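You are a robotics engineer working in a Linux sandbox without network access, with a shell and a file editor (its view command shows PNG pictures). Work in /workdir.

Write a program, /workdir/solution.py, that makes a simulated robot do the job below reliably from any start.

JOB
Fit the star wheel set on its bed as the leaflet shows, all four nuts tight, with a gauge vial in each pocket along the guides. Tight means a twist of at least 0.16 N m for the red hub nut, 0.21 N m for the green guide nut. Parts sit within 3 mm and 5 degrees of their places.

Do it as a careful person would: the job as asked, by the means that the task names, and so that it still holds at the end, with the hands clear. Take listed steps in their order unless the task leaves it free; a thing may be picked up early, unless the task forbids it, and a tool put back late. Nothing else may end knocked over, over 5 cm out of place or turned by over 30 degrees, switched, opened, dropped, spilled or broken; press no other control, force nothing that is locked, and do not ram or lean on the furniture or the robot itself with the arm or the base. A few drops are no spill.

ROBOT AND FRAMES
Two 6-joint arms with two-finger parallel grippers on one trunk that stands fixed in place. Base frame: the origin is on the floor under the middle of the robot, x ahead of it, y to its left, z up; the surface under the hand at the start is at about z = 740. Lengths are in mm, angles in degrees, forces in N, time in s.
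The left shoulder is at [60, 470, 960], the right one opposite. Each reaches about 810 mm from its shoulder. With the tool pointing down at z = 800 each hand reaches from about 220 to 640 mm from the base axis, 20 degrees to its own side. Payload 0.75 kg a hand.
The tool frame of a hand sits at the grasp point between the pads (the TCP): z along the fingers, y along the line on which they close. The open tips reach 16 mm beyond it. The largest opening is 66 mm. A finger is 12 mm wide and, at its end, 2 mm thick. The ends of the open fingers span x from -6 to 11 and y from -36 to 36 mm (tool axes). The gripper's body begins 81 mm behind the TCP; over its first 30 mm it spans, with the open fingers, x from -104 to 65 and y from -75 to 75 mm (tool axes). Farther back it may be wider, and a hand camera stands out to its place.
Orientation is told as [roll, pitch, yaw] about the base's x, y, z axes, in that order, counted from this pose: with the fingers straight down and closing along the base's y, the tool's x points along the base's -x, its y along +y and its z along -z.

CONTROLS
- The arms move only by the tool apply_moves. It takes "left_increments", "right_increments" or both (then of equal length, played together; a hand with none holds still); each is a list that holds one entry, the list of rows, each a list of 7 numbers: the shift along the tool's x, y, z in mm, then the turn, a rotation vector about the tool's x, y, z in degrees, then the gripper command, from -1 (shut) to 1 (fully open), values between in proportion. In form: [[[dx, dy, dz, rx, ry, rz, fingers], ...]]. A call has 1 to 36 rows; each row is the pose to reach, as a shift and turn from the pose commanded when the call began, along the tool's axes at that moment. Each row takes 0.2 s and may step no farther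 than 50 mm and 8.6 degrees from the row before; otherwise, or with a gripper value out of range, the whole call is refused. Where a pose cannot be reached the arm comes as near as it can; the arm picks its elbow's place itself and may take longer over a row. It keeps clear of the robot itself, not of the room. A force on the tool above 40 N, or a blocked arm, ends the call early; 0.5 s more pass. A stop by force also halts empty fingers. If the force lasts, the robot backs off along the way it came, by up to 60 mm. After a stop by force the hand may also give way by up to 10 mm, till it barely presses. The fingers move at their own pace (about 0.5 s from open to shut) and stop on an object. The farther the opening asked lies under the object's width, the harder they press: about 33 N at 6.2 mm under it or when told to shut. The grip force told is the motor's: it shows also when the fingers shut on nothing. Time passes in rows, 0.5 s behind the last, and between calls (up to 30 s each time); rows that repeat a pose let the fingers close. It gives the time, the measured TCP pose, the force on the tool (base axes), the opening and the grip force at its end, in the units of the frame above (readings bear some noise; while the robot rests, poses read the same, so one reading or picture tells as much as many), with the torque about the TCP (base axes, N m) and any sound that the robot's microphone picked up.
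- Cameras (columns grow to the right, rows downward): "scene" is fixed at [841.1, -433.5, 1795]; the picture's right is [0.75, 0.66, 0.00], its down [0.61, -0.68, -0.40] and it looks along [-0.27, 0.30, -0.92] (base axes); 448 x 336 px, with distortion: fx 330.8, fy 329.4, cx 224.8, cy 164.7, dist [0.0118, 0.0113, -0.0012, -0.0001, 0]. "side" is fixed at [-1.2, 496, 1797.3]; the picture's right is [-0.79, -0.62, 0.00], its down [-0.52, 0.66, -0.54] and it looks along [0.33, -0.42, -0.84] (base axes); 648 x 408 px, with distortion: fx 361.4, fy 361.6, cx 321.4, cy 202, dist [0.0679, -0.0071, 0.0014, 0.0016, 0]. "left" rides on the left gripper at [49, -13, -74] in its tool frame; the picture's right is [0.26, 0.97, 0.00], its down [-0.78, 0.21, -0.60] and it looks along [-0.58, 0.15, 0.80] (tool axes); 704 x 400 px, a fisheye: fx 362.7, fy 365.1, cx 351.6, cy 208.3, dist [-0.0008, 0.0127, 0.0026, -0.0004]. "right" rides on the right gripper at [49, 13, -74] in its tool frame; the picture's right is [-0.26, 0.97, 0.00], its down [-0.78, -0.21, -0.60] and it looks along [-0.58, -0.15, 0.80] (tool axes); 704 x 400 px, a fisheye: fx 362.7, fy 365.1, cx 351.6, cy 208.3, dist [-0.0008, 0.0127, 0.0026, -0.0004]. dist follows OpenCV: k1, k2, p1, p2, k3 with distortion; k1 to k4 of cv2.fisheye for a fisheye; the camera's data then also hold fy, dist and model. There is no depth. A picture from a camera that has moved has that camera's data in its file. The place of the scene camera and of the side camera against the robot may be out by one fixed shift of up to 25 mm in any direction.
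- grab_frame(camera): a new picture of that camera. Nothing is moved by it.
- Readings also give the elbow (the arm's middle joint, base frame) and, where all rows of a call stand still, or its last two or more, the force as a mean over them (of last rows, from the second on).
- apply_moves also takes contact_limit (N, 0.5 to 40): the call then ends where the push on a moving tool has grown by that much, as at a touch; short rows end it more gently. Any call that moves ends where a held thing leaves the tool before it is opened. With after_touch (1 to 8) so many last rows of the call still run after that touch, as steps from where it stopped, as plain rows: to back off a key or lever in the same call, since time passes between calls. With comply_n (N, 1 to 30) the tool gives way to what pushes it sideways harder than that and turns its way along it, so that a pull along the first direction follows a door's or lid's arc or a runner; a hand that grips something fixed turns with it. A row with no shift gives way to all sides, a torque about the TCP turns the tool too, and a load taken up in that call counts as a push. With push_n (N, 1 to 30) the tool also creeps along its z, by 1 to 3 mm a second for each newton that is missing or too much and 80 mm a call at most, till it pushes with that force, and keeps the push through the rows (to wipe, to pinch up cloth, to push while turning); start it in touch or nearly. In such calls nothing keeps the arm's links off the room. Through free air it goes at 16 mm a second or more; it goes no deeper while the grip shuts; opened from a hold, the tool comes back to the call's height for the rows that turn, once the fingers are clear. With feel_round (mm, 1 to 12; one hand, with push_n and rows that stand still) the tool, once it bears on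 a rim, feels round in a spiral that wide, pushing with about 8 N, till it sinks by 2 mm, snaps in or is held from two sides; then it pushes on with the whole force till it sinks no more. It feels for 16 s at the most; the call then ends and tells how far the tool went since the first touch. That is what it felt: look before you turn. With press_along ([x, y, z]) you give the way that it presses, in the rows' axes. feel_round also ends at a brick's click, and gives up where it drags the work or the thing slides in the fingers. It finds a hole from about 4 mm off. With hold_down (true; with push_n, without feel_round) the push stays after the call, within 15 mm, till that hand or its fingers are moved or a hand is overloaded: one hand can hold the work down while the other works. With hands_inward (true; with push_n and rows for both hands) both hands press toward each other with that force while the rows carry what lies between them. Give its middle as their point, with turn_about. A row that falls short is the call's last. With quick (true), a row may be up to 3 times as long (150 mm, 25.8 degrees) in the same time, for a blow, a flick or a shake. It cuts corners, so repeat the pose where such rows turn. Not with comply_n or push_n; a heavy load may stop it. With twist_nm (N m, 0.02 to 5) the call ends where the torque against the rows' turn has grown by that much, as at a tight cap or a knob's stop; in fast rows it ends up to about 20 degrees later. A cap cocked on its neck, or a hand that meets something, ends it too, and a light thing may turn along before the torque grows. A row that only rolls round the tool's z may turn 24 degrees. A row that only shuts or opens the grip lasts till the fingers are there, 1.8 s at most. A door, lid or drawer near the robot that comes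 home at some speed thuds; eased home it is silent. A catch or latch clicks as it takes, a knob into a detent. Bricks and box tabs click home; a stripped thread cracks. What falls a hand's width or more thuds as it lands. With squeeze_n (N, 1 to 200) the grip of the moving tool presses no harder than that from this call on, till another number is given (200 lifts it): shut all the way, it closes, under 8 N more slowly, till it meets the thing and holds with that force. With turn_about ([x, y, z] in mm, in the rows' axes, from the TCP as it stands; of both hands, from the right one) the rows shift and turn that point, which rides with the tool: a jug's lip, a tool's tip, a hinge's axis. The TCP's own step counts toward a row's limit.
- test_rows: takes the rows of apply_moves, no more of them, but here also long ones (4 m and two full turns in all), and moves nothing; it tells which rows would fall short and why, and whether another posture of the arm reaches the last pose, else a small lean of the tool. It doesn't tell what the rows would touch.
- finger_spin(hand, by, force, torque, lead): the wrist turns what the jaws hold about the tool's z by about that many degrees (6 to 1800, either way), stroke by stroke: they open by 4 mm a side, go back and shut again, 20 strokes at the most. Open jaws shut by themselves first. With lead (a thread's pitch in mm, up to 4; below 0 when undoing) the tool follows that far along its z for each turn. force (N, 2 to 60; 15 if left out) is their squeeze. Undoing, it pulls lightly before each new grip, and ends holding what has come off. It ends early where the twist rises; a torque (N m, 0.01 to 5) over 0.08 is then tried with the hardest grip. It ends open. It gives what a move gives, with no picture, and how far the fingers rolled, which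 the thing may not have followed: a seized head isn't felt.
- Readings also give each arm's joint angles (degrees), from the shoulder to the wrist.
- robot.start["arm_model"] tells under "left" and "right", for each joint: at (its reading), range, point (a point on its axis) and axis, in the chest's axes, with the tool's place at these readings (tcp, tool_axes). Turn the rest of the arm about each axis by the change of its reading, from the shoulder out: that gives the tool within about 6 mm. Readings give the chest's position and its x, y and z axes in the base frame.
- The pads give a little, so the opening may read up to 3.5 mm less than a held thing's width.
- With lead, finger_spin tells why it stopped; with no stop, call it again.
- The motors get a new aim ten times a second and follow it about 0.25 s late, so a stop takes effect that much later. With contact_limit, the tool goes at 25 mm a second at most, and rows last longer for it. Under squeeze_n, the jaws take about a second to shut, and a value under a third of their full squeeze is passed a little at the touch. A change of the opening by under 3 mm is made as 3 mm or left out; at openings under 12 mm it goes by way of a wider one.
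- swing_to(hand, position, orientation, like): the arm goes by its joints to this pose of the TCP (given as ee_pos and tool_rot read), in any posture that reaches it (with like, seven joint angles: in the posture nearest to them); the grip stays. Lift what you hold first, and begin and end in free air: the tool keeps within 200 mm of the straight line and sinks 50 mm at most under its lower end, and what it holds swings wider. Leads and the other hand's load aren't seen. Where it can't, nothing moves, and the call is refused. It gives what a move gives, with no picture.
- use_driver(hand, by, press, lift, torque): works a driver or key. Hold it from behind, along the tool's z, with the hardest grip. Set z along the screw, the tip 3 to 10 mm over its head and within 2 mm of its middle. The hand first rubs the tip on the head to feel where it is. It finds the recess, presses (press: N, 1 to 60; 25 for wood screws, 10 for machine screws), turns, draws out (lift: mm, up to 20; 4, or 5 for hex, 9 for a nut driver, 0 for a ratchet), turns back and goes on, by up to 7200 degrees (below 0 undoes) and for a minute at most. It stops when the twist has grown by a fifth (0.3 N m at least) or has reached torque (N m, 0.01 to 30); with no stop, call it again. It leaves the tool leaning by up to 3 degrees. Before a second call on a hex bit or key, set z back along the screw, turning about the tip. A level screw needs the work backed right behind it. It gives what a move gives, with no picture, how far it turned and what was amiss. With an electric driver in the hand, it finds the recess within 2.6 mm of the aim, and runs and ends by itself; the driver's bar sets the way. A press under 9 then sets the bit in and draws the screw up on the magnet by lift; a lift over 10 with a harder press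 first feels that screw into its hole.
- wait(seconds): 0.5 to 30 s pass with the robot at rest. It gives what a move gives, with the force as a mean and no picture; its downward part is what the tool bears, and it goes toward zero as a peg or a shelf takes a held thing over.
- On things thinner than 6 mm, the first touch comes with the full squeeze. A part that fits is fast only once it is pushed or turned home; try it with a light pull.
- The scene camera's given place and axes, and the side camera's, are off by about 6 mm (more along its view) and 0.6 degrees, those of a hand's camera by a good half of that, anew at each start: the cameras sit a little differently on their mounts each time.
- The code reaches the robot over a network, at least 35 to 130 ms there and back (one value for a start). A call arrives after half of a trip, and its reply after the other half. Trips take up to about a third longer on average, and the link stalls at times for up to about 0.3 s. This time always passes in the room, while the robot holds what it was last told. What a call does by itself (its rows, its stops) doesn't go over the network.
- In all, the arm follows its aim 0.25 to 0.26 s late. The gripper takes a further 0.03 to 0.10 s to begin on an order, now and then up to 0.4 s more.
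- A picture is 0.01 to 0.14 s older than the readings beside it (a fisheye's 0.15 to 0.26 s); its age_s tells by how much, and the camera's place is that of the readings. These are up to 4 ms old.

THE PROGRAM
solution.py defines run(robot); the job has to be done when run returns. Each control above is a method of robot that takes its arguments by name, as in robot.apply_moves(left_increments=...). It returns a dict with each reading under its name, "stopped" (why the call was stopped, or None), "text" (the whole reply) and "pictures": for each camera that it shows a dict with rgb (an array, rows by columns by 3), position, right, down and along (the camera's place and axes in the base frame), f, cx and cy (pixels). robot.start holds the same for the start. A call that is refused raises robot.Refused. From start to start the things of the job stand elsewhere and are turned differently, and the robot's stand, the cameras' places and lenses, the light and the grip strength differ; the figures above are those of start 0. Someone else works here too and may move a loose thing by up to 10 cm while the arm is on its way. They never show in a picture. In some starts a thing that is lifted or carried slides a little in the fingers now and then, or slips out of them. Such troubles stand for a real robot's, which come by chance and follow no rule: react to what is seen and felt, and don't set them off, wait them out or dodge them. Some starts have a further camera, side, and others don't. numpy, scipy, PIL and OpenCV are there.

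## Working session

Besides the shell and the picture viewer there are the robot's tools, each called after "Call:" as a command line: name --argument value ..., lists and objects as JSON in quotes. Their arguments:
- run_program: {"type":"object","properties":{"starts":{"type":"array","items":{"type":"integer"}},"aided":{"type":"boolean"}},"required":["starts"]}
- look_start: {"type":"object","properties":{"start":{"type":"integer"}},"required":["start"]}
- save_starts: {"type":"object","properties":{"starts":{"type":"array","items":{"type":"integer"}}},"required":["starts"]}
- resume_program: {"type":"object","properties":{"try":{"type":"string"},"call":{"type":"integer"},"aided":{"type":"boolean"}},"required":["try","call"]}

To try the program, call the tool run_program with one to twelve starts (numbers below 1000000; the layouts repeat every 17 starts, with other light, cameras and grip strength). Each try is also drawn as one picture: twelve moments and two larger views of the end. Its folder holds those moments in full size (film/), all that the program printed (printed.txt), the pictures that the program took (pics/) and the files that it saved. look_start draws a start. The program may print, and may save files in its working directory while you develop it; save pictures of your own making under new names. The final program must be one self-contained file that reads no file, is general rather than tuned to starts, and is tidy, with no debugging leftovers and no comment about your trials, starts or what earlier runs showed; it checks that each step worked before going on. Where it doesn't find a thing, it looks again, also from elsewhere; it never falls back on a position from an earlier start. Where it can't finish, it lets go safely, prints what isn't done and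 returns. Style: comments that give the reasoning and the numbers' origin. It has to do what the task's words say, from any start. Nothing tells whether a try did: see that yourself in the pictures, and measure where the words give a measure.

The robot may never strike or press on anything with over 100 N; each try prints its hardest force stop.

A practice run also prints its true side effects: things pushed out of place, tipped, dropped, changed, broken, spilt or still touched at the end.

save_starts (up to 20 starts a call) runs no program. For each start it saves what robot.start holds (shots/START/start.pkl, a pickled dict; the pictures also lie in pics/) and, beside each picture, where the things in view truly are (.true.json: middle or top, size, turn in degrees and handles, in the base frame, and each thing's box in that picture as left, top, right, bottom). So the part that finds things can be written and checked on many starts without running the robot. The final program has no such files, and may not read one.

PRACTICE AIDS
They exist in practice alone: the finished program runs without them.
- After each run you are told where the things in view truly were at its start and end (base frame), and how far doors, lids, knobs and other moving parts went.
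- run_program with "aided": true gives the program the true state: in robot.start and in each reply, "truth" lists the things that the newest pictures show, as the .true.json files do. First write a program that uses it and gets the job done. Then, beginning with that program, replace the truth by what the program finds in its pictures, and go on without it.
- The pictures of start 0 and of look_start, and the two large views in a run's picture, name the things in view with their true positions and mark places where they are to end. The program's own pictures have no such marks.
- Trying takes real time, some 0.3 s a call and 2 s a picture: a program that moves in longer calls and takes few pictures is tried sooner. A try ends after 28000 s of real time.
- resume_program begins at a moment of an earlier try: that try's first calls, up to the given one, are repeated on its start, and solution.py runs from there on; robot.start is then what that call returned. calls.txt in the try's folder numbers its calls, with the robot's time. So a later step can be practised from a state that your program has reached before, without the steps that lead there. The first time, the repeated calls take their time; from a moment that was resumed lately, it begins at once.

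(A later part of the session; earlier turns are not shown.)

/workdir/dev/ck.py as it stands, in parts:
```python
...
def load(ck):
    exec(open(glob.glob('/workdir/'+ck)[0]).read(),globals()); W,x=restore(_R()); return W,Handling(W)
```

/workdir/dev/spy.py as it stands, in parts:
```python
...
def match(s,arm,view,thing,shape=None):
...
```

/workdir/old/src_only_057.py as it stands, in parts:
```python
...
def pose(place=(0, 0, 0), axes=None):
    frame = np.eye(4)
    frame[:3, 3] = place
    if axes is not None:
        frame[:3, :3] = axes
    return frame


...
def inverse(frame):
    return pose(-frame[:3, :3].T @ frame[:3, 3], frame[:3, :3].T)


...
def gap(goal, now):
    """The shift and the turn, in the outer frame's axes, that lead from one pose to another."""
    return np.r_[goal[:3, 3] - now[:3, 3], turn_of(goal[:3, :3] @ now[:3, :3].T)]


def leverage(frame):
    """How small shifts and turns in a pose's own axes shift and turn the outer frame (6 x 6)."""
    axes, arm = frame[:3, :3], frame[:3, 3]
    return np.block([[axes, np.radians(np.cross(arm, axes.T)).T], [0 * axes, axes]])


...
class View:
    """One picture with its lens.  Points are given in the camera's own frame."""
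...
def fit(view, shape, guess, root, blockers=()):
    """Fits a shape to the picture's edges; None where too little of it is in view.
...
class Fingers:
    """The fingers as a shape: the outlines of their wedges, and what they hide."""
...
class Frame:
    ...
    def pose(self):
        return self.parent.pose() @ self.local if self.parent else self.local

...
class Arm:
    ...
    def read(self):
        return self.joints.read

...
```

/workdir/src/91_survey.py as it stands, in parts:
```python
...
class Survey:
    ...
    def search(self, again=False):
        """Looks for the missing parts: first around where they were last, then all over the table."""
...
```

```bash
cd /workdir; grep BEARINGS runs/057_start206/out.txt; awk '/SEATED.*middle green nut/{p=1} p{print}' runs/057_start206/out.txt | grep -v "TROUBLE.*force\|look" | sed 's/stopped in row/row/; s/(left hand): the force on the tool passed its limit//; s/(the readings.*//; s/(0, 0)//' | cut -c1-120 | head -120
```

```text
BEARINGS t159 17 [612.5 35.0 752.0] 0.2 ['[-0.7 -0.1 0.5 2.8 1.4 3.2]', '[0.0 -0.6 -0.3 0.5 1.7 2.7]']
  SEATED t986 the middle green nut None
checkpoint on8 678
TIGHT n680 green nut left stance (-3, 60) [-33.6 67.6 40.4 -2.8 10.0 -3.3] 
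  L1 n683 t993  h 7.7 ye 25 [-37.6 -0.6 46.9] 
  L0 n686 t997  h 8.2 ye 28 [-18.8 -0.1 0.3] 
  L0 n691 t1010  h 7.7 ye -29 [-15.6 0.3 8.0] 
  L0 n696 t1025  h 6.9 ye -20 [-16.2 -0.7 3.0] greenN 0.57 n273 x10 [0.7 1.4 -1.3 -0.2 0.1 19.6]
  L0 n701 t1041  h 6.3 ye -28 [-19.9 0.7 -0.6] 
  L0 n706 t1053  h 5.7 ye 28 [-18.9 0.9 -0.2] 
  L0 n711 t1065  h 5.2 ye -30 [-14.8 0.5 8.2] 
  L0 n716 t1078  h 4.4 ye 25 [-19.7 -0.4 -0.1] 
  L0 n721 t1090  h 3.9 ye -26 [-17.8 -0.5 1.0] 
  L0 n726 t1103  h 3.2 ye -23 [-17.8 -0.6 0.9] 
  L0 n731 t1116  h 2.6 ye 28 [-18.5 1.2 0.3] greenN 0.57 n276 x4 [1.0 -0.2 -1.0 0.0 0.0 12.2]
  L0 n736 t1128  h 2.0 ye -24 [-18.9 -0.6 0.0] 
  L0 n741 t1141  h 1.0 ye 19 [-17.5 -0.1 0.8] greenN 0.59 n288 x3 [-0.6 -0.6 -0.9 -0.1 0.0 -4.1]
  L0 n746 t1152  h 0.5 ye -18 [-17.5 -0.0 2.2] 
  L0 n751 t1165  h 0.2 ye 28 [-17.5 1.1 0.6] 
  L0 n756 t1177  h 0.2 ye 29 [-17.8 -0.8 0.4] 
TIGHT n757 green nut left stance (1, 59) [-33.6 70.2 35.7 -2.8 13.0 -3.2] 
  L1 n760 t1182  h 0.3 ye 23 [-40.8 1.4 41.2] 
TIGHT n761 green nut left stance (1, 59) [-33.6 70.0 36.2 -2.9 12.5 -3.1] 
TIGHT n762 green nut left stance (-7, 54) [-33.6 69.1 35.0 -2.8 19.7 -3.2] 
  EMB [-6.5 -1.1 -1.4] a9 ph25 y0 w34.7 f2 q69.4,30,18
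     shut [-6.9 0.8 -2.4] a9 ph25 y0 w25.2 f-6 q69.3,30,18
     end [-5.4 -4.5 -2.7] a-12 ph-14 y0 w24.8 f-0 q69.4,-54,16
     sound 0.0
  L1 n772 t1205  h 0.3 ye 19 [-40.0 1.1 40.7] 
TIGHT n773 green nut left stance (1, 59) [-33.6 70.1 36.1 -2.8 12.5 -3.2] 
TIGHT n774 green nut left stance (-7, 54) [-33.6 69.1 34.9 -2.7 19.6 -3.3] 
  EMB [-6.4 -1.2 -0.7] a9 ph25 y0 w34.7 f-3 q69.3,30,18
     shut [-6.1 1.1 -0.9] a10 ph25 y0 w25.5 f-6 q69.3,30,18
     end [-4.7 -4.6 -1.3] a-12 ph-14 y0 w24.8 f-5 q69.5,-50,17
     sound 0.0
  L1 n785 t1228  h 0.4 ye 19 [-40.3 1.1 40.5] 
TIGHT n786 green nut left stance (1, 59) [-33.6 70.1 36.0 -2.6 12.5 -3.4] 
TIGHT n787 green nut left stance (-7, 54) [-33.6 69.2 34.9 -2.6 19.6 -3.4] 
  EMB [-7.6 -0.2 -2.6] a10 ph25 y0 w34.7 f-2 q69.1,30,18
     shut [-7.6 1.0 -2.4] a9 ph25 y0 w24.8 f-12 q69.3,29,19
     end [-6.2 -3.6 -3.5] a-12 ph-14 y0 w24.8 f-3 q69.5,-50,17
     sound 0.0
  L1 n800 t1253  h 0.4 ye 9 [-40.0 -1.9 42.1] 
TIGHT n801 green nut left stance (1, 59) [-33.6 70.0 36.2 -2.9 12.4 -3.1] 
TIGHT n802 green nut left stance (-5, 54) [-33.6 70.0 33.1 -2.8 20.5 -3.2] 
  EMB [-5.1 -0.9 0.5] a10 ph25 y0 w34.7 f-10 q69.4,33,17
     shut [-4.9 0.9 1.2] a10 ph24 y0 w26.9 f-9 q69.4,34,17
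     end [-3.7 -3.7 0.6] a-12 ph-14 y0 w25.2 f-1 q69.5,-51,16
     sound 0.0
  L1 n813 t1276  h 0.4 ye 8 [-40.2 0.5 41.6] 
TIGHT n814 green nut left stance (1, 59) [-33.6 70.1 36.1 -2.9 12.5 -3.2] 
TIGHT n815 green nut left stance (-5, 54) [-33.6 70.1 33.0 -2.8 20.6 -3.3] 
  EMB [-4.8 -0.3 -1.0] a10 ph24 y0 w35.0 f0 q69.5,36,17
     shut [-4.5 0.9 -2.3] a10 ph24 y0 w26.9 f-3 q69.6,37,16
     end [-2.9 -3.7 -1.5] a-12 ph-14 y0 w24.8 f-3 q69.8,-62,15
     sound 0.0
  L1 n828 t1303  h 0.4 ye 9 [-40.3 0.7 41.4] 
TIGHT n829 green nut left stance (1, 59) [-33.6 70.1 36.1 -2.7 12.5 -3.3] 
TIGHT n830 green nut left stance (-5, 54) [-33.6 70.1 33.0 -2.7 20.6 -3.4] 
  EMB [-5.2 -2.4 0.6] a10 ph24 y0 w35.0 f-9 q69.4,35,17
     shut [-4.5 1.0 1.4] a10 ph24 y0 w27.2 f-19 q69.4,36,17
     end [-3.0 -3.3 0.8] a-12 ph-14 y0 w25.2 f-5 q69.6,-57,16
     sound 0.0
  L1 n842 t1327  h 0.4 ye 9 [-40.9 -2.4 41.3] 
TIGHT n843 green nut left stance (1, 59) [-33.6 70.1 36.1 -2.8 12.5 -3.2] 
TIGHT n844 green nut left stance (-5, 54) [-33.6 70.1 33.0 -2.7 20.6 -3.3] 
  EMB [-5.2 -2.4 0.8] a10 ph24 y0 w35.0 f-9 q69.4,35,17
     shut [-4.4 1.0 0.9] a10 ph24 y0 w26.9 f-9 q69.5,36,17
     end [-3.3 -3.8 0.8] a-12 ph-14 y0 w25.2 f-11 q69.5,-54,16
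     sound 0.0
  L1 n857 t1353  h 0.4 ye 9 [-39.3 0.8 42.1] 
TIGHT n858 green nut left stance (1, 59) [-33.6 70.1 36.2 -2.8 12.4 -3.3] 
TIGHT n859 green nut left stance (-5, 54) [-33.6 70.1 33.1 -2.7 20.5 -3.3] 
  EMB [-5.8 1.2 -1.0] a9 ph25 y0 w35.0 f-5 q69.4,35,18
     shut [-6.2 1.0 -0.7] a10 ph25 y0 w25.5 f-11 q69.4,35,18
     end [-7.3 -3.5 -4.3] a-12 ph-14 y0 w23.8 f-28 q69.5,-56,18
     sound 0.0
  L1 n871 t1378  h 0.4 ye 4 [-41.3 0.8 41.5] 
TIGHT n872 green nut left stance (1, 59) [-33.6 70.1 36.0 -2.8 12.6 -3.3] 
TIGHT n873 green nut left stance (-4, 55) [-33.6 70.0 33.9 -2.7 18.9 -3.4] 
  EMB [-5.3 0.5 -2.5] a8 ph26 y0 w34.7 f-10 q69.3,28,16
     shut [-5.9 0.2 -2.6] a8 ph26 y0 w25.8 f-20 q69.3,26,17
     end [-6.0 -3.0 -7.0] a-11 ph-15 y0 w24.8 f-19 q69.7,-59,15
     sound 0.0
  L1 n886 t1402  h 0.4 ye 2 [-40.5 -1.5 40.8] 
TIGHT n887 green nut left stance (1, 59) [-33.6 70.1 36.2 -2.7 12.5 -3.3] 
TIGHT n888 green nut left stance (-3, 56) [-33.6 69.7 34.9 -2.7 17.1 -3.3] 
  EMB [-3.6 -2.0 0.0] a5 ph29 y0 w34.7 f-12 q69.3,19,15
     shut [-3.1 0.1 0.1] a5 ph29 y0 w28.2 f-5 q69.3,19,15
     end [-1.5 -3.6 -0.5] a-11 ph-15 y0 w26.2 f1 q69.6,-63,13
     sound 0.0
  L1 n901 t1426  h 0.4 ye 1 [-40.8 -2.3 41.7] 
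TIGHT n902 green nut left stance (1, 59) [-33.6 70.0 36.2 -2.7 12.5 -3.3] 
TIGHT n903 green nut left stance (-3, 56) [-33.6 69.7 35.0 -2.7 17.0 -3.4] 
  EMB [-3.6 -1.3 -0.0] a5 ph29 y0 w34.0 f-12 q69.3,19,15
     shut [-4.1 -0.6 -0.2] a5 ph29 y0 w27.9 f-9 q69.2,17,16
     end [-3.0 -3.2 -1.7] a-11 ph-15 y0 w25.8 f5 q69.3,-63,13
     sound 0.0
  L1 n914 t1448  h 0.4 ye 2 [-41.0 0.8 41.9] greenN 0.57 n237 x4 [-0.1 -0.4 0.4 -0.0 -0.0 13.6]
TIGHT n915 green nut left stance (1, 59) [-33.6 70.1 36.1 -2.8 12.5 -3.2] 
TIGHT n916 green nut left stance (-3, 56) [-33.6 69.8 34.8 -2.8 17.1 -3.3] 
  EMB [-3.8 -0.3 -2.4] a6 ph28 y0 w35.0 f-4 q69.4,22,14
     shut [-3.9 0.1 -2.3] a6 ph28 y0 w28.2 f-3 q69.3,22,15
     end [-3.0 -3.5 -3.7] a-10 ph-15 y0 w25.8 f3 q69.5,-61,13
     sound 0.0
  L1 n929 t1472  h 0.4 ye 3 [-40.3 -1.4 41.8] 
TIGHT n930 green nut left stance (1, 59) [-33.6 70.1 36.1 -2.8 12.5 -3.2] 
TIGHT n931 green nut left stance (-3, 56) [-33.6 69.7 34.9 -2.8 17.1 -3.3] 
  EMB [-2.2 -1.2 1.4] a6 ph28 y0 w34.0 f-5 q69.3,20,14
     shut [-1.8 -0.1 1.6] a6 ph28 y0 w28.6 f-7 q69.3,19,14
     end [0.1 -3.6 1.1] a-11 ph-15 y0 w26.5 f-1 q69.7,-64,12
     sound 0.0
  L1 n943 t1495  h 0.4 ye 2 [-39.9 -2.2 42.4] 
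TIGHT n944 green nut left stance (1, 59) [-33.6 70.1 36.2 -2.8 12.5 -3.3] 
TIGHT n945 green nut left stance (-3, 56) [-33.6 69.7 34.9 -2.7 17.0 -3.3] 
  EMB [-3.7 0.0 -0.3] a5 ph29 y0 w34.3 f-8 q69.3,18,15
     shut [-3.6 -0.3 -0.0] a6 ph29 y0 w28.2 f-11 q69.3,19,15
     end [-1.9 -3.4 -0.8] a-12 ph-14 y0 w25.8 f4 q69.6,-65,13
     sound 0.0
  L1 n956 t1516  h 0.4 ye 3 [-41.2 -3.1 42.3] 
TIGHT n957 green nut left stance (1, 59) [-33.6 70.1 36.0 -2.8 12.5 -3.2] 
```

View /workdir/runs/057_start206/film.png

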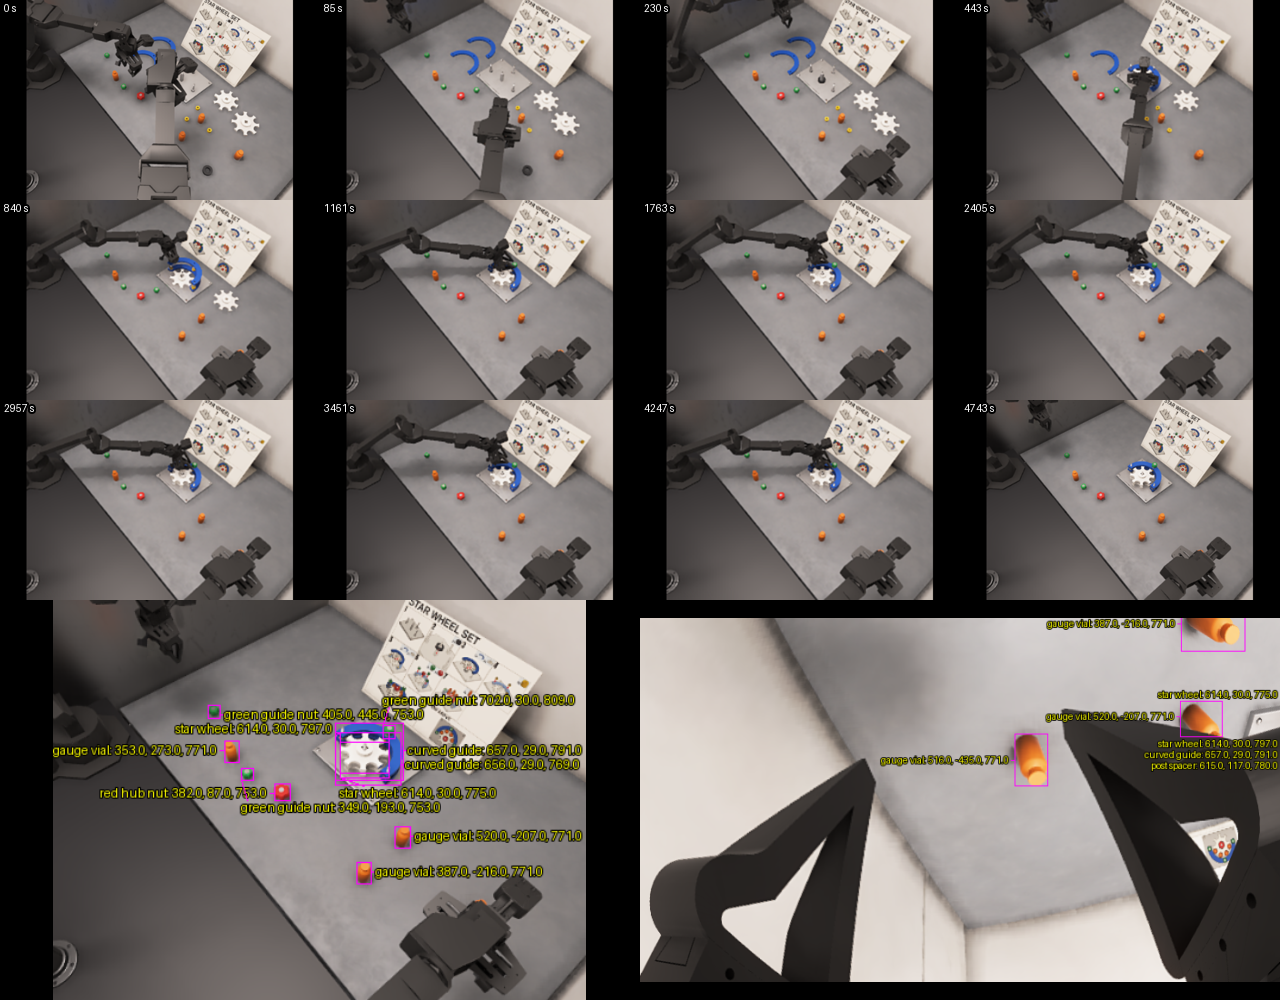

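```bash
cd /workdir; grep "hold err\|^TAKE" runs/057_start206/out.txt | cut -c1-150; head -12 runs/057_start206/out.txt | cut -c1-200; cat > /tmp/ff.py <<'E'
import sys,json,glob,os
exec(open('/workdir/old/src_only_057.py').read())
np.set_printoptions(precision=2,suppress=True,linewidth=200)
from PIL import Image
def pic(p):
    d=json.load(open(p+'.json')); d['rgb']=np.array(Image.open(p+'.png').convert('RGB')); return d
def mount(side):
    s=1 if side=='left' else -1
    ax=Rotation.from_matrix(np.array([[0.26*s,0.97,0],[-0.78,0.21*s,-0.6],[-0.58,0.15*s,0.8]]).T).as_matrix()
    return pose((49,-13*s,-74),ax)
if __name__=='__main__':
  for d in sys.argv[1:]:
    for side in ('left','right'):
        v=View(pic(f'{d}/pics/000_{side}')); M=mount(side); back=inverse(M)
        root=leverage(M)@np.diag([3.5,3.5,5,.35,.35,.35])
        f=fit(v,Fingers(65.9),back,root)
        print(d[-8:],side,'%.2f'%f.support.mean(),len(f.support),'x%.1f'%(f.state@f.state),gap(inverse(f.pose),M))
E
python /tmp/ff.py runs/057_start2* runs/054_start138 runs/054_start148
```

```text
TAKE n92 t164 collar cost 3.8 p0.6 r T0 g54 (371,-390) L54 a-51 h0 c0.9 q[34, 141, 85, -56] -> r T0 g54 (612,35) L54 a-3 h0 c2.3 q[70, 45, -18, 11]
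  hold err [0.3 0.1 -1.2] [-0.2 -0.2 0.0] w 39.4 truth None
TAKE n141 t231 guide cost 3.1 p2.5 l T0 g38 (680,310) L38 a-22 h0 c0.5 q[60, 58, -36, 29] -> l T0 g38 (612,35) L38 a1 h0 c0.0 q[62, 50, 0, 29]
TAKE n175 t280 guide cost 2.8 p2.5 l T0 g38 (689,312) L38 a-17 h0 c0.3 q[60, 58, -31, 26] -> l T0 g38 (611,36) L38 a1 h0 c0.0 q[62, 50, 0, 29]
TAKE n209 t331 guide cost 4.0 p2.8 l T0 g44 (698,313) L44 a-12 h0 c1.1 q[59, 65, -42, 15] -> l T0 g44 (610,36) L44 a2 h0 c0.1 q[59, 58, 2, 17]
  hold err [0.0 -0.6 0.3] [-0.1 -0.2 -1.8] w 26.2 truth None
TAKE n259 t401 wheel cost 2.7 p0.6 r T0 g54 (671,-348) L54 a-17 h0 c1.0 q[49, 91, 60, -23] -> r T0 g54 (610,36) L54 a3 h0 c1.1 q[67, 46, 10, 12]
  hold err [0.3 0.0 -0.6] [0.2 0.0 0.1] w 42.2 truth None
TAKE n305 t462 spacer cost 16.9 p0.0 r T0 g8 (512,-266) L8 a-0 h0 c0.0 q[40, 91, -1, 40] -> r T0 g8 (351,23) L8 a1 h0 c0.0 q[53, 64, -1, 54]
  hold err [-0.3 0.0 -0.5] [0.2 3.0 -0.3] w 18.7 truth None
TAKE n331 t504 spacer cost 10.1 p2.2 l T0 g58 (351,-21) L58 a6 h0 c0.1 q[46, 106, -15, -33] -> l T4 g58 (698,36) L62 a-4 h33 c7.8 q[70, 38, -30, 10]
  hold err [-1.4 0.0 -0.5] [0.2 -2.9 -0.1] w 18.4 truth None
TAKE n410 t622 spacer cost 7.2 p0.0 r T0 g8 (471,-155) L8 a-1 h0 c0.0 q[43, 84, -2, 43] -> r T0 g8 (351,-22) L8 a3 h0 c0.0 q[46, 78, -1, 47]
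  hold err [0.3 -0.0 -1.4] [0.1 3.6 -0.0] w 19.0 truth None
TAKE n436 t660 spacer cost 0.1 p0.1 l T0 g26 (352,-21) L26 a-1 h0 c0.0 q[46, 84, -4, 23] -> l T0 g26 (609,124) L26 a-0 h0 c0.0 q[57, 54, -3, 42]
  hold err [1.9 -1.8 -1.3] [-1.0 2.7 0.2] w 18.7 truth None
TAKE n485 t720 spacer cost 0.4 p0.2 r T0 g32 (556,-143) L32 a15 h0 c0.1 q[46, 84, 25, 19] -> r T0 g32 (610,-52) L32 a-1 h0 c0.0 q[62, 46, -2, 40]
  hold err [0.6 0.2 -0.2] [-0.2 0.8 -0.0] w 18.7 truth None
TAKE n530 t775 guide cost 4.0 p3.0 l T0 g26 (522,282) L26 a-4 h0 c0.9 q[36, 105, -11, 12] -> l T0 g26 (610,36) L26 a18 h0 c0.1 q[64, 38, 8, 53]
  hold err [1.6 -1.8 1.2] [0.1 -0.3 -1.1] w 26.2 truth None
TAKE n592 t864 wheel cost 2.2 p0.5 r T0 g50 (700,-202) L50 a39 h0 c1.3 q[67, 48, 56, 41] -> r T0 g50 (610,36) L50 a3 h0 c0.4 q[66, 41, 5, 22]
  hold err [-0.2 0.1 -1.2] [0.1 -0.1 -0.1] w 42.2 truth None
TAKE n638 t929 green nut cost 5.0 p2.3 l T0 g62 (463,69) L62 a-24 h0 c0.4 q[47, 103, 48, -41] -> l T0 g62 (698,37) L62 a-4 h0 c2.3 q[70, 37, -28, 11]
  hold err [0.3 -0.3 -1.7] [-0.6 4.3 0.8] w 24.8 truth None
   look 4 fingers# 0.83 n284 x5 [-2.8 2.2 6.3 -0.1 0.1 -0.5] | fingers# 0.99 n342 x4 [-1.0 1.2 7.9 0.0 0.2 -0.3] | bed 0.74 n779 x7 [0.6 3.4 -0.4 -3.9 1.2 -2.6] | bed 0.42 n786 x7 [-0.8 -1.6 -1.3 4.0 
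   look 7 bed 0.76 n811 x1 [0.9 -0.4 0.3 -0.0 0.1 -0.0]
   look 10 bed 0.73 n1001 x6 [0.6 -3.9 1.5 -0.3 0.3 -0.3]
   look 13 bed 0.70 n994 x6 [-1.4 -3.8 1.5 -0.3 0.2 -0.2]
   look 16 bed 0.74 n814 x8 [0.7 1.8 -0.6 -0.1 -0.3 0.0]
   look 19 bed 0.68 n983 x12 [-0.3 -2.0 3.0 -0.3 -0.2 -0.4]
   look 23 bed 0.74 n788 x5 [-3.5 -5.6 2.7 -1.0 -2.3 1.7]
   look 26 bed 0.74 n999 x5 [1.2 -4.3 1.4 -0.1 -0.4 -0.5]
   look 29 bed 0.75 n793 x1 [-0.1 0.1 -0.0 0.2 -0.2 -0.0]
   look 32 bed 0.70 n918 x1 [0.4 0.3 0.3 0.0 0.1 -0.1]
   look 35 bed 0.68 n984 x2 [1.0 -1.0 0.0 -0.1 -0.2 -0.1]
   look 38 bed 0.75 n758 x1 [0.4 -0.2 -0.4 -0.1 -0.1 -0.1] | NEW vial [518.7 -203.4] 0 T0 mid [518.7 -203.4 771.0] None | NEW red nut [380.2 92.6] -6 T0 mid [380.2 92.6 753.0] None | NEW green nut [34
start200 left 0.96 342 x2.2 [ 0.27 -1.74 -5.98  0.02  0.07 -0.12]
start200 right 0.98 360 x0.9 [ 3.06  1.17 -0.09 -0.01  0.15 -0.03]
start201 left 0.99 371 x3.3 [-5.82  0.6  -0.51 -0.17 -0.22 -0.16]
start201 right 0.98 345 x2.0 [-0.2  -0.01 -5.63 -0.15  0.05  0.04]
start202 left 0.98 353 x1.1 [ 2.42  1.46 -2.96 -0.18 -0.02  0.07]
start202 right 0.99 345 x3.4 [ 0.23  0.97 -5.56 -0.32 -0.03  0.33]
start203 left 0.99 375 x0.7 [-2.2  -0.47  2.26 -0.14  0.   -0.07]
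start203 right 0.99 371 x1.5 [-3.77 -0.43  0.47  0.25 -0.02 -0.12]
start204 left 0.99 346 x1.5 [ 3.53 -0.58 -4.39 -0.03  0.16  0.07]
start204 right 0.99 349 x2.8 [ 0.69  3.34 -3.15 -0.18  0.4   0.02]
start205 left 0.98 347 x1.6 [ 0.56 -2.38 -4.26 -0.12  0.06  0.16]
start205 right 0.98 343 x3.6 [ 2.96  1.28 -5.26 -0.13  0.43  0.21]
start206 left 0.99 326 x6.0 [ 2.23 -4.14 -9.08  0.14  0.18 -0.26]
start206 right 0.99 342 x3.5 [ 0.31 -1.63 -6.83  0.14 -0.07  0.23]
start207 left 0.98 358 x2.9 [-1.21 -0.01 -2.75 -0.19 -0.17 -0.46]
start207 right 0.99 349 x6.4 [-1.76 -2.62 -5.77  0.08 -0.54  0.33]
start208 left 0.98 345 x2.9 [ 1.59  1.67 -5.34  0.07  0.05 -0.36]
start208 right 0.98 361 x1.9 [-1.39 -0.32 -1.36 -0.42 -0.07 -0.1 ]
start209 left 0.99 395 x3.6 [-5.99  0.92  6.97  0.04 -0.05  0.13]
start209 right 0.99 374 x1.4 [-3.12  0.53  1.65 -0.19 -0.23  0.06]
start210 left 0.98 390 x4.3 [-6.83  3.82  4.66 -0.12 -0.07  0.15]
start210 right 0.98 337 x3.3 [ 5.36  3.39 -5.49  0.11 -0.13  0.04]
start211 left 0.97 361 x1.5 [ 1.15 -3.77 -0.08  0.05  0.17  0.08]
start211 right 0.99 373 x0.7 [-0.79  0.73  1.88 -0.12  0.19  0.06]
start138 left 0.98 364 x3.4 [ 2.71 -0.34  0.9  -0.06  0.56 -0.14]
start138 right 0.99 368 x1.1 [-0.5  -0.45  1.08 -0.1   0.22  0.25]
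start148 left 0.99 357 x0.7 [-0.73 -0.98 -1.94 -0.17 -0.03 -0.08]
start148 right 0.98 348 x2.3 [ 0.3  -0.91 -5.06  0.26  0.07  0.18]
```

```bash
cd /workdir; grep -h -o "fingers# [0-9.]*" runs/05[0-7]_start*/out.txt runs/04*_start*/out.txt | sort | uniq -c; cat > /tmp/tw5.py <<'E'
import glob,re,sys
w=lambda a,p=360:(a+p/2)%p-p/2
for f in sorted(glob.glob(f'runs/{sys.argv[1]}_start*/out.txt')):
    out=[]; cur=None
    for l in open(f).read().split('\n'):
        m=re.match(r'\s+SEATED t\d+ the (.*) nut',l)
        if m: cur=[]; name=m[1]; st=0
        if cur is None: continue
        m=re.match(r'\s+L1 .* ye (\S+) ',l)
        if m: cur.append(float(m[1]))
        if 'STOP' in l: st+=1
        if 'TIGHTENED' in l:
            o=[(y-cur[0]+50)%60-50 for y in cur]
            out.append(f"{name.split()[0]} y0 {cur[0]:.0f} n{len(cur)-2} s{st} {o[1]:.0f}>{o[-1]:.0f}"); cur=None
    print(f[14:17],' | '.join(out))
E
python /tmp/tw5.py 057
```

```text
      1 fingers# 0.55
      1 fingers# 0.83
      1 fingers# 0.95
      2 fingers# 0.96
     13 fingers# 0.97
     57 fingers# 0.98
     71 fingers# 0.99
200 middle y0 25 n6 s4 -5>-30 | left y0 26 n4 s0 -6>-35 | right y0 15 n3 s0 -10>-37 | red y0 -12 n3 s0 -50>1
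201 middle y0 24 n6 s0 -7>-44 | left y0 24 n4 s0 -6>-36 | right y0 14 n5 s0 -9>-38 | red y0 -12 n3 s0 -48>-1
202 middle y0 27 n7 s4 -5>-31 | left y0 27 n4 s0 -6>-36 | right y0 -24 n4 s0 -9>-37 | red y0 -18 n3 s0 6>-1
203 middle y0 25 n8 s6 -7>-31 | left y0 24 n4 s0 -7>-37 | right y0 18 n5 s0 -6>-40 | red y0 -22 n2 s0 2>0
204 middle y0 26 n13 s7 -5>-26 | left y0 28 n3 s0 -8>-32 | right y0 23 n5 s0 -8>-37 | red y0 -24 n2 s0 3>0
205 middle y0 27 n8 s0 2>-31 | left y0 -28 n4 s0 -11>-41 | right y0 19 n5 s0 9>-25 | red y0 23 n2 s0 1>1
206 
207 middle y0 23 n7 s0 -7>-41 | left y0 25 n4 s0 -7>-35 | right y0 10 n3 s0 -7>-32 | red y0 18 n2 s0 1>-1
208 middle y0 23 n14 s0 1>-28 | left y0 28 n3 s0 -8>-29 | right y0 18 n4 s0 -6>-34 | red y0 20 n2 s0 1>0
209 middle y0 22 n6 s0 -4>-40 | left y0 22 n4 s0 -6>-36 | right y0 12 n3 s0 -9>-33 | red y0 -14 n3 s0 -46>0
210 middle y0 25 n13 s0 3>-30 | left y0 29 n4 s0 -8>-36 | right y0 18 n3 s0 -5>-37 | red y0 -27 n2 s0 0>0
211 middle y0 20 n10 s0 9>-23 | left y0 26 n4 s0 -5>-35 | right y0 -22 n5 s0 -8>-37 | red y0 -20 n2 s0 1>1
```

```bash
cd /workdir; grep -n "THREAD.*wheel" -A22 runs/057_start211/out.txt | grep -v "look" | sed 's/ f \[.*//' | cut -c1-130 | head -50; grep -n "SEATED.*wheel" -B3 runs/057_start211/out.txt | cut -c1-330
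```

```text
103:THREAD n200 t301 the lower wheel entry 60.0 r T0 g50 (614,26) L50 a3 h0 c1.0 q[68, 41, 5, 18]
104-     n202 rel [5.2 0.4 130.2] tilt [-3.7 0.3] yaw -0.1 lag -0.40 q1 55.9
105-     n203 rel [-0.1 -1.1 80.0] tilt [0.2 0.1] yaw -0.0 lag -0.70 q1 60.2
107-       > rel [0.4 -1.1 80.4] tilt [0.3 0.2] yaw -0.2 top 80.4 
108-     n206 rel [-2.7 -0.6 67.4] tilt [0.6 0.2] yaw -0.1 lag -3.70 q1 60.3
110-       > rel [-2.8 -0.5 67.4] tilt [0.3 -0.2] yaw -0.1 top 67.4 
111-     n209 rel [-3.4 1.6 51.6] tilt [0.4 0.2] yaw -0.1 lag -0.65 q1 61.3
113-       > rel [-3.2 2.0 52.2] tilt [0.3 -0.0] yaw -0.2 top 52.2 
114-     n212 rel [-0.1 0.4 35.7] tilt [-0.2 -0.1] yaw -0.1 lag -0.61 q1 63.7
116-       > rel [-0.3 0.4 34.4] tilt [-0.1 0.0] yaw 0.1 top 34.4 
117-     n215 rel [-0.4 0.5 15.6] tilt [0.0 0.1] yaw 0.1 lag -0.88 q1 65.8
119-       > rel [0.2 -0.0 14.9] tilt [0.2 0.4] yaw 0.0 top 14.9 
120-     n218 rel [0.4 0.2 1.3] tilt [-0.3 -0.0] yaw 0.1 lag -0.55 q1 67.3
122-       > rel [0.5 0.1 0.8] tilt [-0.4 0.1] yaw 0.2 top 0.8 
123-  LET GO
125-  INSPECT [-0.0 0.3 -0.1 0.0 -0.0]
--
303:THREAD n580 t840 the upper wheel entry 38.0 r T0 g50 (613,27) L50 a3 h0 c0.3 q[65, 43, 5, 20]
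304-     n582 rel [-7.8 -0.3 346.9] tilt [-21.8 1.3] yaw 0.0 lag -1.30 q1 38.5
305-     n583 rel [-0.8 -5.5 55.2] tilt [0.2 0.1] yaw -0.2 lag -0.70 q1 59.8
307-       > rel [-0.2 -5.2 54.0] tilt [0.2 0.2] yaw -0.1 top 54.0 
308-     n586 rel [-3.4 -0.8 41.6] tilt [0.6 0.3] yaw -0.1 lag -3.78 q1 60.0
310-       > rel [-3.5 -1.0 42.5] tilt [0.6 0.2] yaw -0.2 top 42.5 
311-     n589 rel [-2.5 1.6 36.5] tilt [-0.2 -0.1] yaw 0.1 lag -0.02 q1 60.1
312-     n590 rel [-3.4 -0.4 24.4] tilt [0.6 0.1] yaw 0.1 lag -0.48 q1 61.5
314-       > rel [-3.6 0.0 24.1] tilt [0.5 0.0] yaw 0.1 top 24.1 
315-     n593 rel [1.3 -0.1 9.0] tilt [0.0 -0.1] yaw -0.0 lag -0.91 q1 64.4
317-       > rel [1.1 -0.3 9.2] tilt [0.0 -0.1] yaw -0.0 top 9.2 
318-     n596 rel [0.7 -0.1 1.2] tilt [-0.5 0.2] yaw -0.2 lag -0.56 q1 64.8
320-       > rel [0.5 0.2 -0.0] tilt [0.0 0.4] yaw -0.1 top -0.0 
321-  LET GO
323-  INSPECT [-0.2 0.6 0.1 0.0 -0.1]
324-  SEATED t873 the upper wheel None
325-checkpoint s8 605
123-  LET GO
124-   look 226 bed 0.59 n647 x0 [-0.1 0.2 0.1 -0.1 -0.0 0.1] | guide 0.76 n617 x1 | wheel 0.81 n789 x2 [0.7 0.9 -0.9 0.0 -0.0 0.1] | wheel 0.81 n789 x8 [0.7 0.9 -4.9 0.0 -0.0 0.1]
125-  INSPECT [-0.0 0.3 -0.1 0.0 -0.0]
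126:  SEATED t335 the lower wheel None
--
321-  LET GO
322-   look 604 bed 0.59 n353 x1 [0.2 -0.4 -0.4 -0.1 0.0 0.0] | spacer 0.80 n22 x0 [-1.0 0.8 1.6 -0.0 0.0 -0.0] | spacer 0.67 n20 x0 | wheel 0.69 n206 x6 [0.9 1.1 -1.2 0.0 0.0 -0.0] | guide 0.76 n632 x1 | guide 0.62 n208 x1 | wheel 0.78 n847 x4 [0.5 1.2 -0.7 0.0 -0.1 -0.2] | wheel 0.78 n847 x10 [0.5 1.2 -4.7 0.0 -0.1 -0.2]
323-  INSPECT [-0.2 0.6 0.1 0.0 -0.1]
324:  SEATED t873 the upper wheel None
```

```bash
cd /workdir; python - <<'E'
import re
for l in open('runs/057_start211/out.txt'):
    m=re.match(r'\s+look (\d+)',l)
    if m and int(m[1])>600:
        w=re.findall(r'wheel# ?|wheel (\S+) n(\d+) x(\d+)( \[.*?\])?',l)
        w=[x for x in w if x[1] and int(x[1])>450]
        if w: print(m[1],w[0],end='; ')
    elif re.search('SEATED|TIGHTENED|THREAD|TROUBLE',l) and 'n' in l: print('\n',l.strip()[:60],end=': ')
E
echo; awk '/SEATED.*red nut/{p=1} p{print} /TIGHTENED/{if(p)exit}' runs/057_start211/out.txt | cut -c1-110
```

```text
 THREAD n100 t173 the collar entry 72.0 l T0 g44 (614,26) L44: 
 SEATED t214 the collar None: 
 THREAD n155 t242 the lower guide entry 48.0 l T0 g38 (614,26: 
 SEATED t276 the lower guide None: 
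 THREAD n200 t301 the lower wheel entry 60.0 r T0 g50 (614,26: 
 SEATED t335 the lower wheel None: 
 THREAD n271 t411 the middle spacer entry 38.0 l T4 g59 (702,: 
 SEATED t447 the middle spacer None: 
 THREAD n340 t514 the left spacer entry 38.0 l T0 g26 (614,11: 
 SEATED t544 the left spacer None: 
 THREAD n390 t576 the right spacer entry 38.0 r T0 g32 (613,-: 
 SEATED t603 the right spacer None: 
 TROUBLE 432 no hand gets a guide there: 
 TROUBLE 462 no hand gets a guide there: 
 THREAD n518 t748 the upper guide entry 26.0 l T0 g44 (613,27: 
 SEATED t813 the upper guide None: 
 THREAD n580 t840 the upper wheel entry 38.0 r T0 g50 (613,27: 604 ('0.78', '847', '4', ' [0.5 1.2 -0.7 0.0 -0.1 -0.2]'); 
 SEATED t873 the upper wheel None: 
 THREAD n625 t905 the middle green nut entry 8.5 l T8 g58 (70: 
 SEATED t942 the middle green nut None: 
 TIGHTENED t1403 green nut short of stop 0: 
 THREAD n903 t1430 the left green nut entry 8.5 l T0 g26 (614: 906 ('0.77', '822', '8', ' [0.4 -1.2 -1.3 -0.0 -0.2 0.0]'); 909 ('0.75', '786', '10', ' [0.3 -1.1 -0.9 -0.0 -0.2 0.1]'); 912 ('0.77', '774', '12', ''); 915 ('0.77', '763', '10', ' [0.3 -1.1 -0.7 -0.0 -0.2 0.0]'); 921 ('0.75', '694', '3', ' [0.6 -1.0 -1.6 -0.0 -0.1 -0.0]'); 
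 SEATED t1454 the left green nut None: 
 TIGHTENED t1767 green nut short of stop 0: 
 THREAD n1071 t1797 the right green nut entry 8.5 r T0 g44 (6: 1074 ('0.77', '588', '13', ' [0.1 1.3 -0.2 0.0 -0.0 0.0]'); 1077 ('0.79', '728', '9', ' [0.3 1.3 -0.6 -0.0 -0.1 -0.0]'); 1081 ('0.78', '690', '24', ' [0.1 1.1 -0.8 0.2 -0.3 -0.0]'); 1087 ('0.78', '657', '3', ' [0.7 1.4 -1.2 -0.0 0.0 -0.0]'); 
 SEATED t1819 the right green nut None: 
 TIGHTENED t2147 green nut short of stop 0: 
 THREAD n1242 t2173 the red nut entry 8.0 r T0 g49 (614,27) L: 1248 ('0.80', '613', '3', ''); 1252 ('0.76', '597', '2', ''); 1260 ('0.78', '561', '4', ' [1.1 1.0 -1.2 0.0 -0.1 -0.1]'); 
 SEATED t2196 the red nut None: 
 TIGHTENED t2504 red nut short of stop 0: 
 THREAD n1390 t2536 the vial at 22.5 degrees entry 44.0 l T0 : 1422 ('0.78', '727', '28', ' [1.0 -1.7 -0.8 0.1 0.0 0.6]'); 
 SEATED t2583 the vial at 22.5 degrees None: 
 THREAD n1444 t2616 the vial at -22.5 degrees entry 44.0 r T0: 1475 ('0.77', '674', '43', ' [1.0 1.2 -0.8 0.1 0.2 -0.6]'); 
 SEATED t2657 the vial at -22.5 degrees None: 
 THREAD n1519 t2717 the vial at 67.5 degrees entry 44.0 l T0 : 1537 ('0.57', '513', '58', ' [0.4 -1.5 -0.6 -0.1 0.1 0.7]'); 1544 ('0.60', '504', '61', ' [1.6 -1.0 -0.1 0.3 -0.3 -0.7]'); 1550 ('0.35', '507', '11', ' [0.7 -1.0 -0.1 0.1 -0.2 0.0]'); 1556 ('0.31', '733', '7', ' [0.8 -1.3 -1.2 0.1 -0.0 -0.1]'); 1559 ('0.31', '735', '4', ''); 
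 SEATED t2771 the vial at 67.5 degrees None: 
 THREAD n1583 t2802 the vial at -67.5 degrees entry 44.0 r T0: 1615 ('0.56', '502', '54', ' [1.3 0.6 0.4 -0.2 -0.4 0.5]'); 1619 ('0.35', '484', '8', ''); 1625 ('0.36', '608', '4', ''); 1628 ('0.37', '613', '4', ''); 
 SEATED t2866 the vial at -67.5 degrees None: 1633 ('0.32', '494', '21', ' [1.9 -0.8 -0.5 0.0 0.1 0.4]'); 1637 ('0.39', '455', '1', ''); 1641 ('0.33', '462', '11', ''); 1649 ('0.37', '510', '3', ' [0.5 -1.2 -0.8 0.0 0.1 0.1]'); 1653 ('0.37', '471', '3', ''); 
  SEATED t2196 the red nut None
checkpoint on11 1261
TIGHT n1264 red nut left stance (12, 41) [-37.6 59.2 43.6 -1.9 37.5 -0.5] (0, 0)
  L1 n1267 t2207 (0, 0) h 7.8 ye -20 [-47.7 -0.6 43.5] 
  L0 n1270 t2211 (0, 0) h 7.8 ye -17 [-24.2 0.2 -1.8] 
  L0 n1275 t2228 (0, 0) h 7.3 ye 6 [-25.3 -0.1 1.1] 
  L0 n1281 t2249 (0, 0) h 6.7 ye -11 [-24.6 -0.2 1.9] 
  L0 n1287 t2270 (0, 0) h 6.0 ye 30 [-24.4 -1.2 2.2] 
  L0 n1292 t2287 (0, 0) h 5.3 ye 21 [-23.9 -2.9 -2.5] 
  L0 n1297 t2304 (0, 0) h 4.7 ye 20 [-22.7 -0.3 -0.8] 
  L0 n1302 t2320 (0, 0) h 4.1 ye 19 [-23.2 0.5 0.5] 
  L0 n1307 t2337 (0, 0) h 3.4 ye 20 [-23.9 -0.4 0.6] 
  L0 n1312 t2354 (0, 0) h 2.9 ye 22 [-24.5 -0.0 -1.6] 
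  L0 n1317 t2371 (0, 0) h 2.3 ye 25 [-26.0 0.7 -0.9] 
  L0 n1322 t2388 (0, 0) h 1.6 ye 22 [-26.3 -1.1 -0.9] 
  L0 n1327 t2406 (0, 0) h 1.0 ye 20 [-25.1 -0.9 1.5] 
  L0 n1332 t2423 (0, 0) h 0.5 ye 1 [-24.3 0.3 1.5] 
  L0 n1337 t2440 (0, 0) h 0.4 ye -9 [-24.8 -0.3 0.5] 
  L0 n1342 t2458 (0, 0) h 0.4 ye -19 [-24.1 -0.8 -2.2] 
TIGHT n1343 red nut left stance (9, 38) [-37.6 61.5 38.8 -1.8 43.1 -0.6] (0, 0)
  L1 n1346 t2464 (0, 0) h 0.4 ye -19 [-46.6 1.0 43.8] 
TIGHT n1347 red nut left stance (9, 38) [-37.5 61.5 38.9 -1.9 43.0 -0.5] (0, 0)
  EMB [8.7 0.8 -0.6] a16 ph22 y0 w48.3 f-9 q61.3,18,42
     shut [9.2 0.7 -0.4] a17 ph22 y0 w37.4 f1 q61.6,18,43
     end [12.6 0.4 -0.7] a-7 ph-14 y0 w41.9 f14 q61.9,-12,42
  SHORT 1352 ['left hand out of reach, approached as far as the arm can: row 1 (row 1: the arm is stretched; s
     sound 0.5
  L1 n1357 t2484 (0, 0) h 0.4 ye -19 [-46.6 -0.7 43.5] 
TIGHT n1358 red nut left stance (9, 38) [-37.5 61.5 39.0 -1.9 42.9 -0.6] (0, 0)
  EMB [9.4 0.4 -0.2] a16 ph22 y0 w47.8 f-10 q61.3,18,42
     shut [9.5 0.6 -1.2] a17 ph22 y0 w37.4 f-6 q61.7,19,43
     end [12.7 0.2 -1.5] a-7 ph-14 y0 w41.9 f18 q62.2,-12,42
     sound 0.5
  L1 n1367 t2504 (0, 0) h 0.4 ye -19 [-47.1 -0.8 42.3] 
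  TIGHTENED t2504 red nut short of stop 0
```

```bash
cd /workdir && ls src && wc -l src/* && cat /tmp/ff.py && grep -n "find_fingers" -r src
```

```text
00_head.py
10_geometry.py
20_shapes.py
30_vision.py
40_parts.py
45_kinematics.py
50_belief.py
60_arm.py
70_world.py
75_room.py
80_plans.py
85_seats.py
90_handling.py
91_survey.py
92_threading.py
94_tightening.py
98_job.py
    16 src/00_head.py
   101 src/10_geometry.py
   109 src/20_shapes.py
   193 src/30_vision.py
    85 src/40_parts.py
    67 src/45_kinematics.py
    88 src/50_belief.py
   253 src/60_arm.py
   150 src/70_world.py
    81 src/75_room.py
   206 src/80_plans.py
    18 src/85_seats.py
   175 src/90_handling.py
   222 src/91_survey.py
   131 src/92_threading.py
   214 src/94_tightening.py
   167 src/98_job.py
  2276 total
import sys,json,glob,os
exec(open('/workdir/old/src_only_057.py').read())
np.set_printoptions(precision=2,suppress=True,linewidth=200)
from PIL import Image
def pic(p):
    d=json.load(open(p+'.json')); d['rgb']=np.array(Image.open(p+'.png').convert('RGB')); return d
def mount(side):
    s=1 if side=='left' else -1
    ax=Rotation.from_matrix(np.array([[0.26*s,0.97,0],[-0.78,0.21*s,-0.6],[-0.58,0.15*s,0.8]]).T).as_matrix()
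    return pose((49,-13*s,-74),ax)
if __name__=='__main__':
  for d in sys.argv[1:]:
    for side in ('left','right'):
        v=View(pic(f'{d}/pics/000_{side}')); M=mount(side); back=inverse(M)
        root=leverage(M)@np.diag([3.5,3.5,5,.35,.35,.35])
        f=fit(v,Fingers(65.9),back,root)
        print(d[-8:],side,'%.2f'%f.support.mean(),len(f.support),'x%.1f'%(f.state@f.state),gap(inverse(f.pose),M))
src/70_world.py:148:    def find_fingers(self, arm, view):
src/98_job.py:19:            world.find_fingers(arm, View(world.robot.start["pictures"][arm.side]))
```

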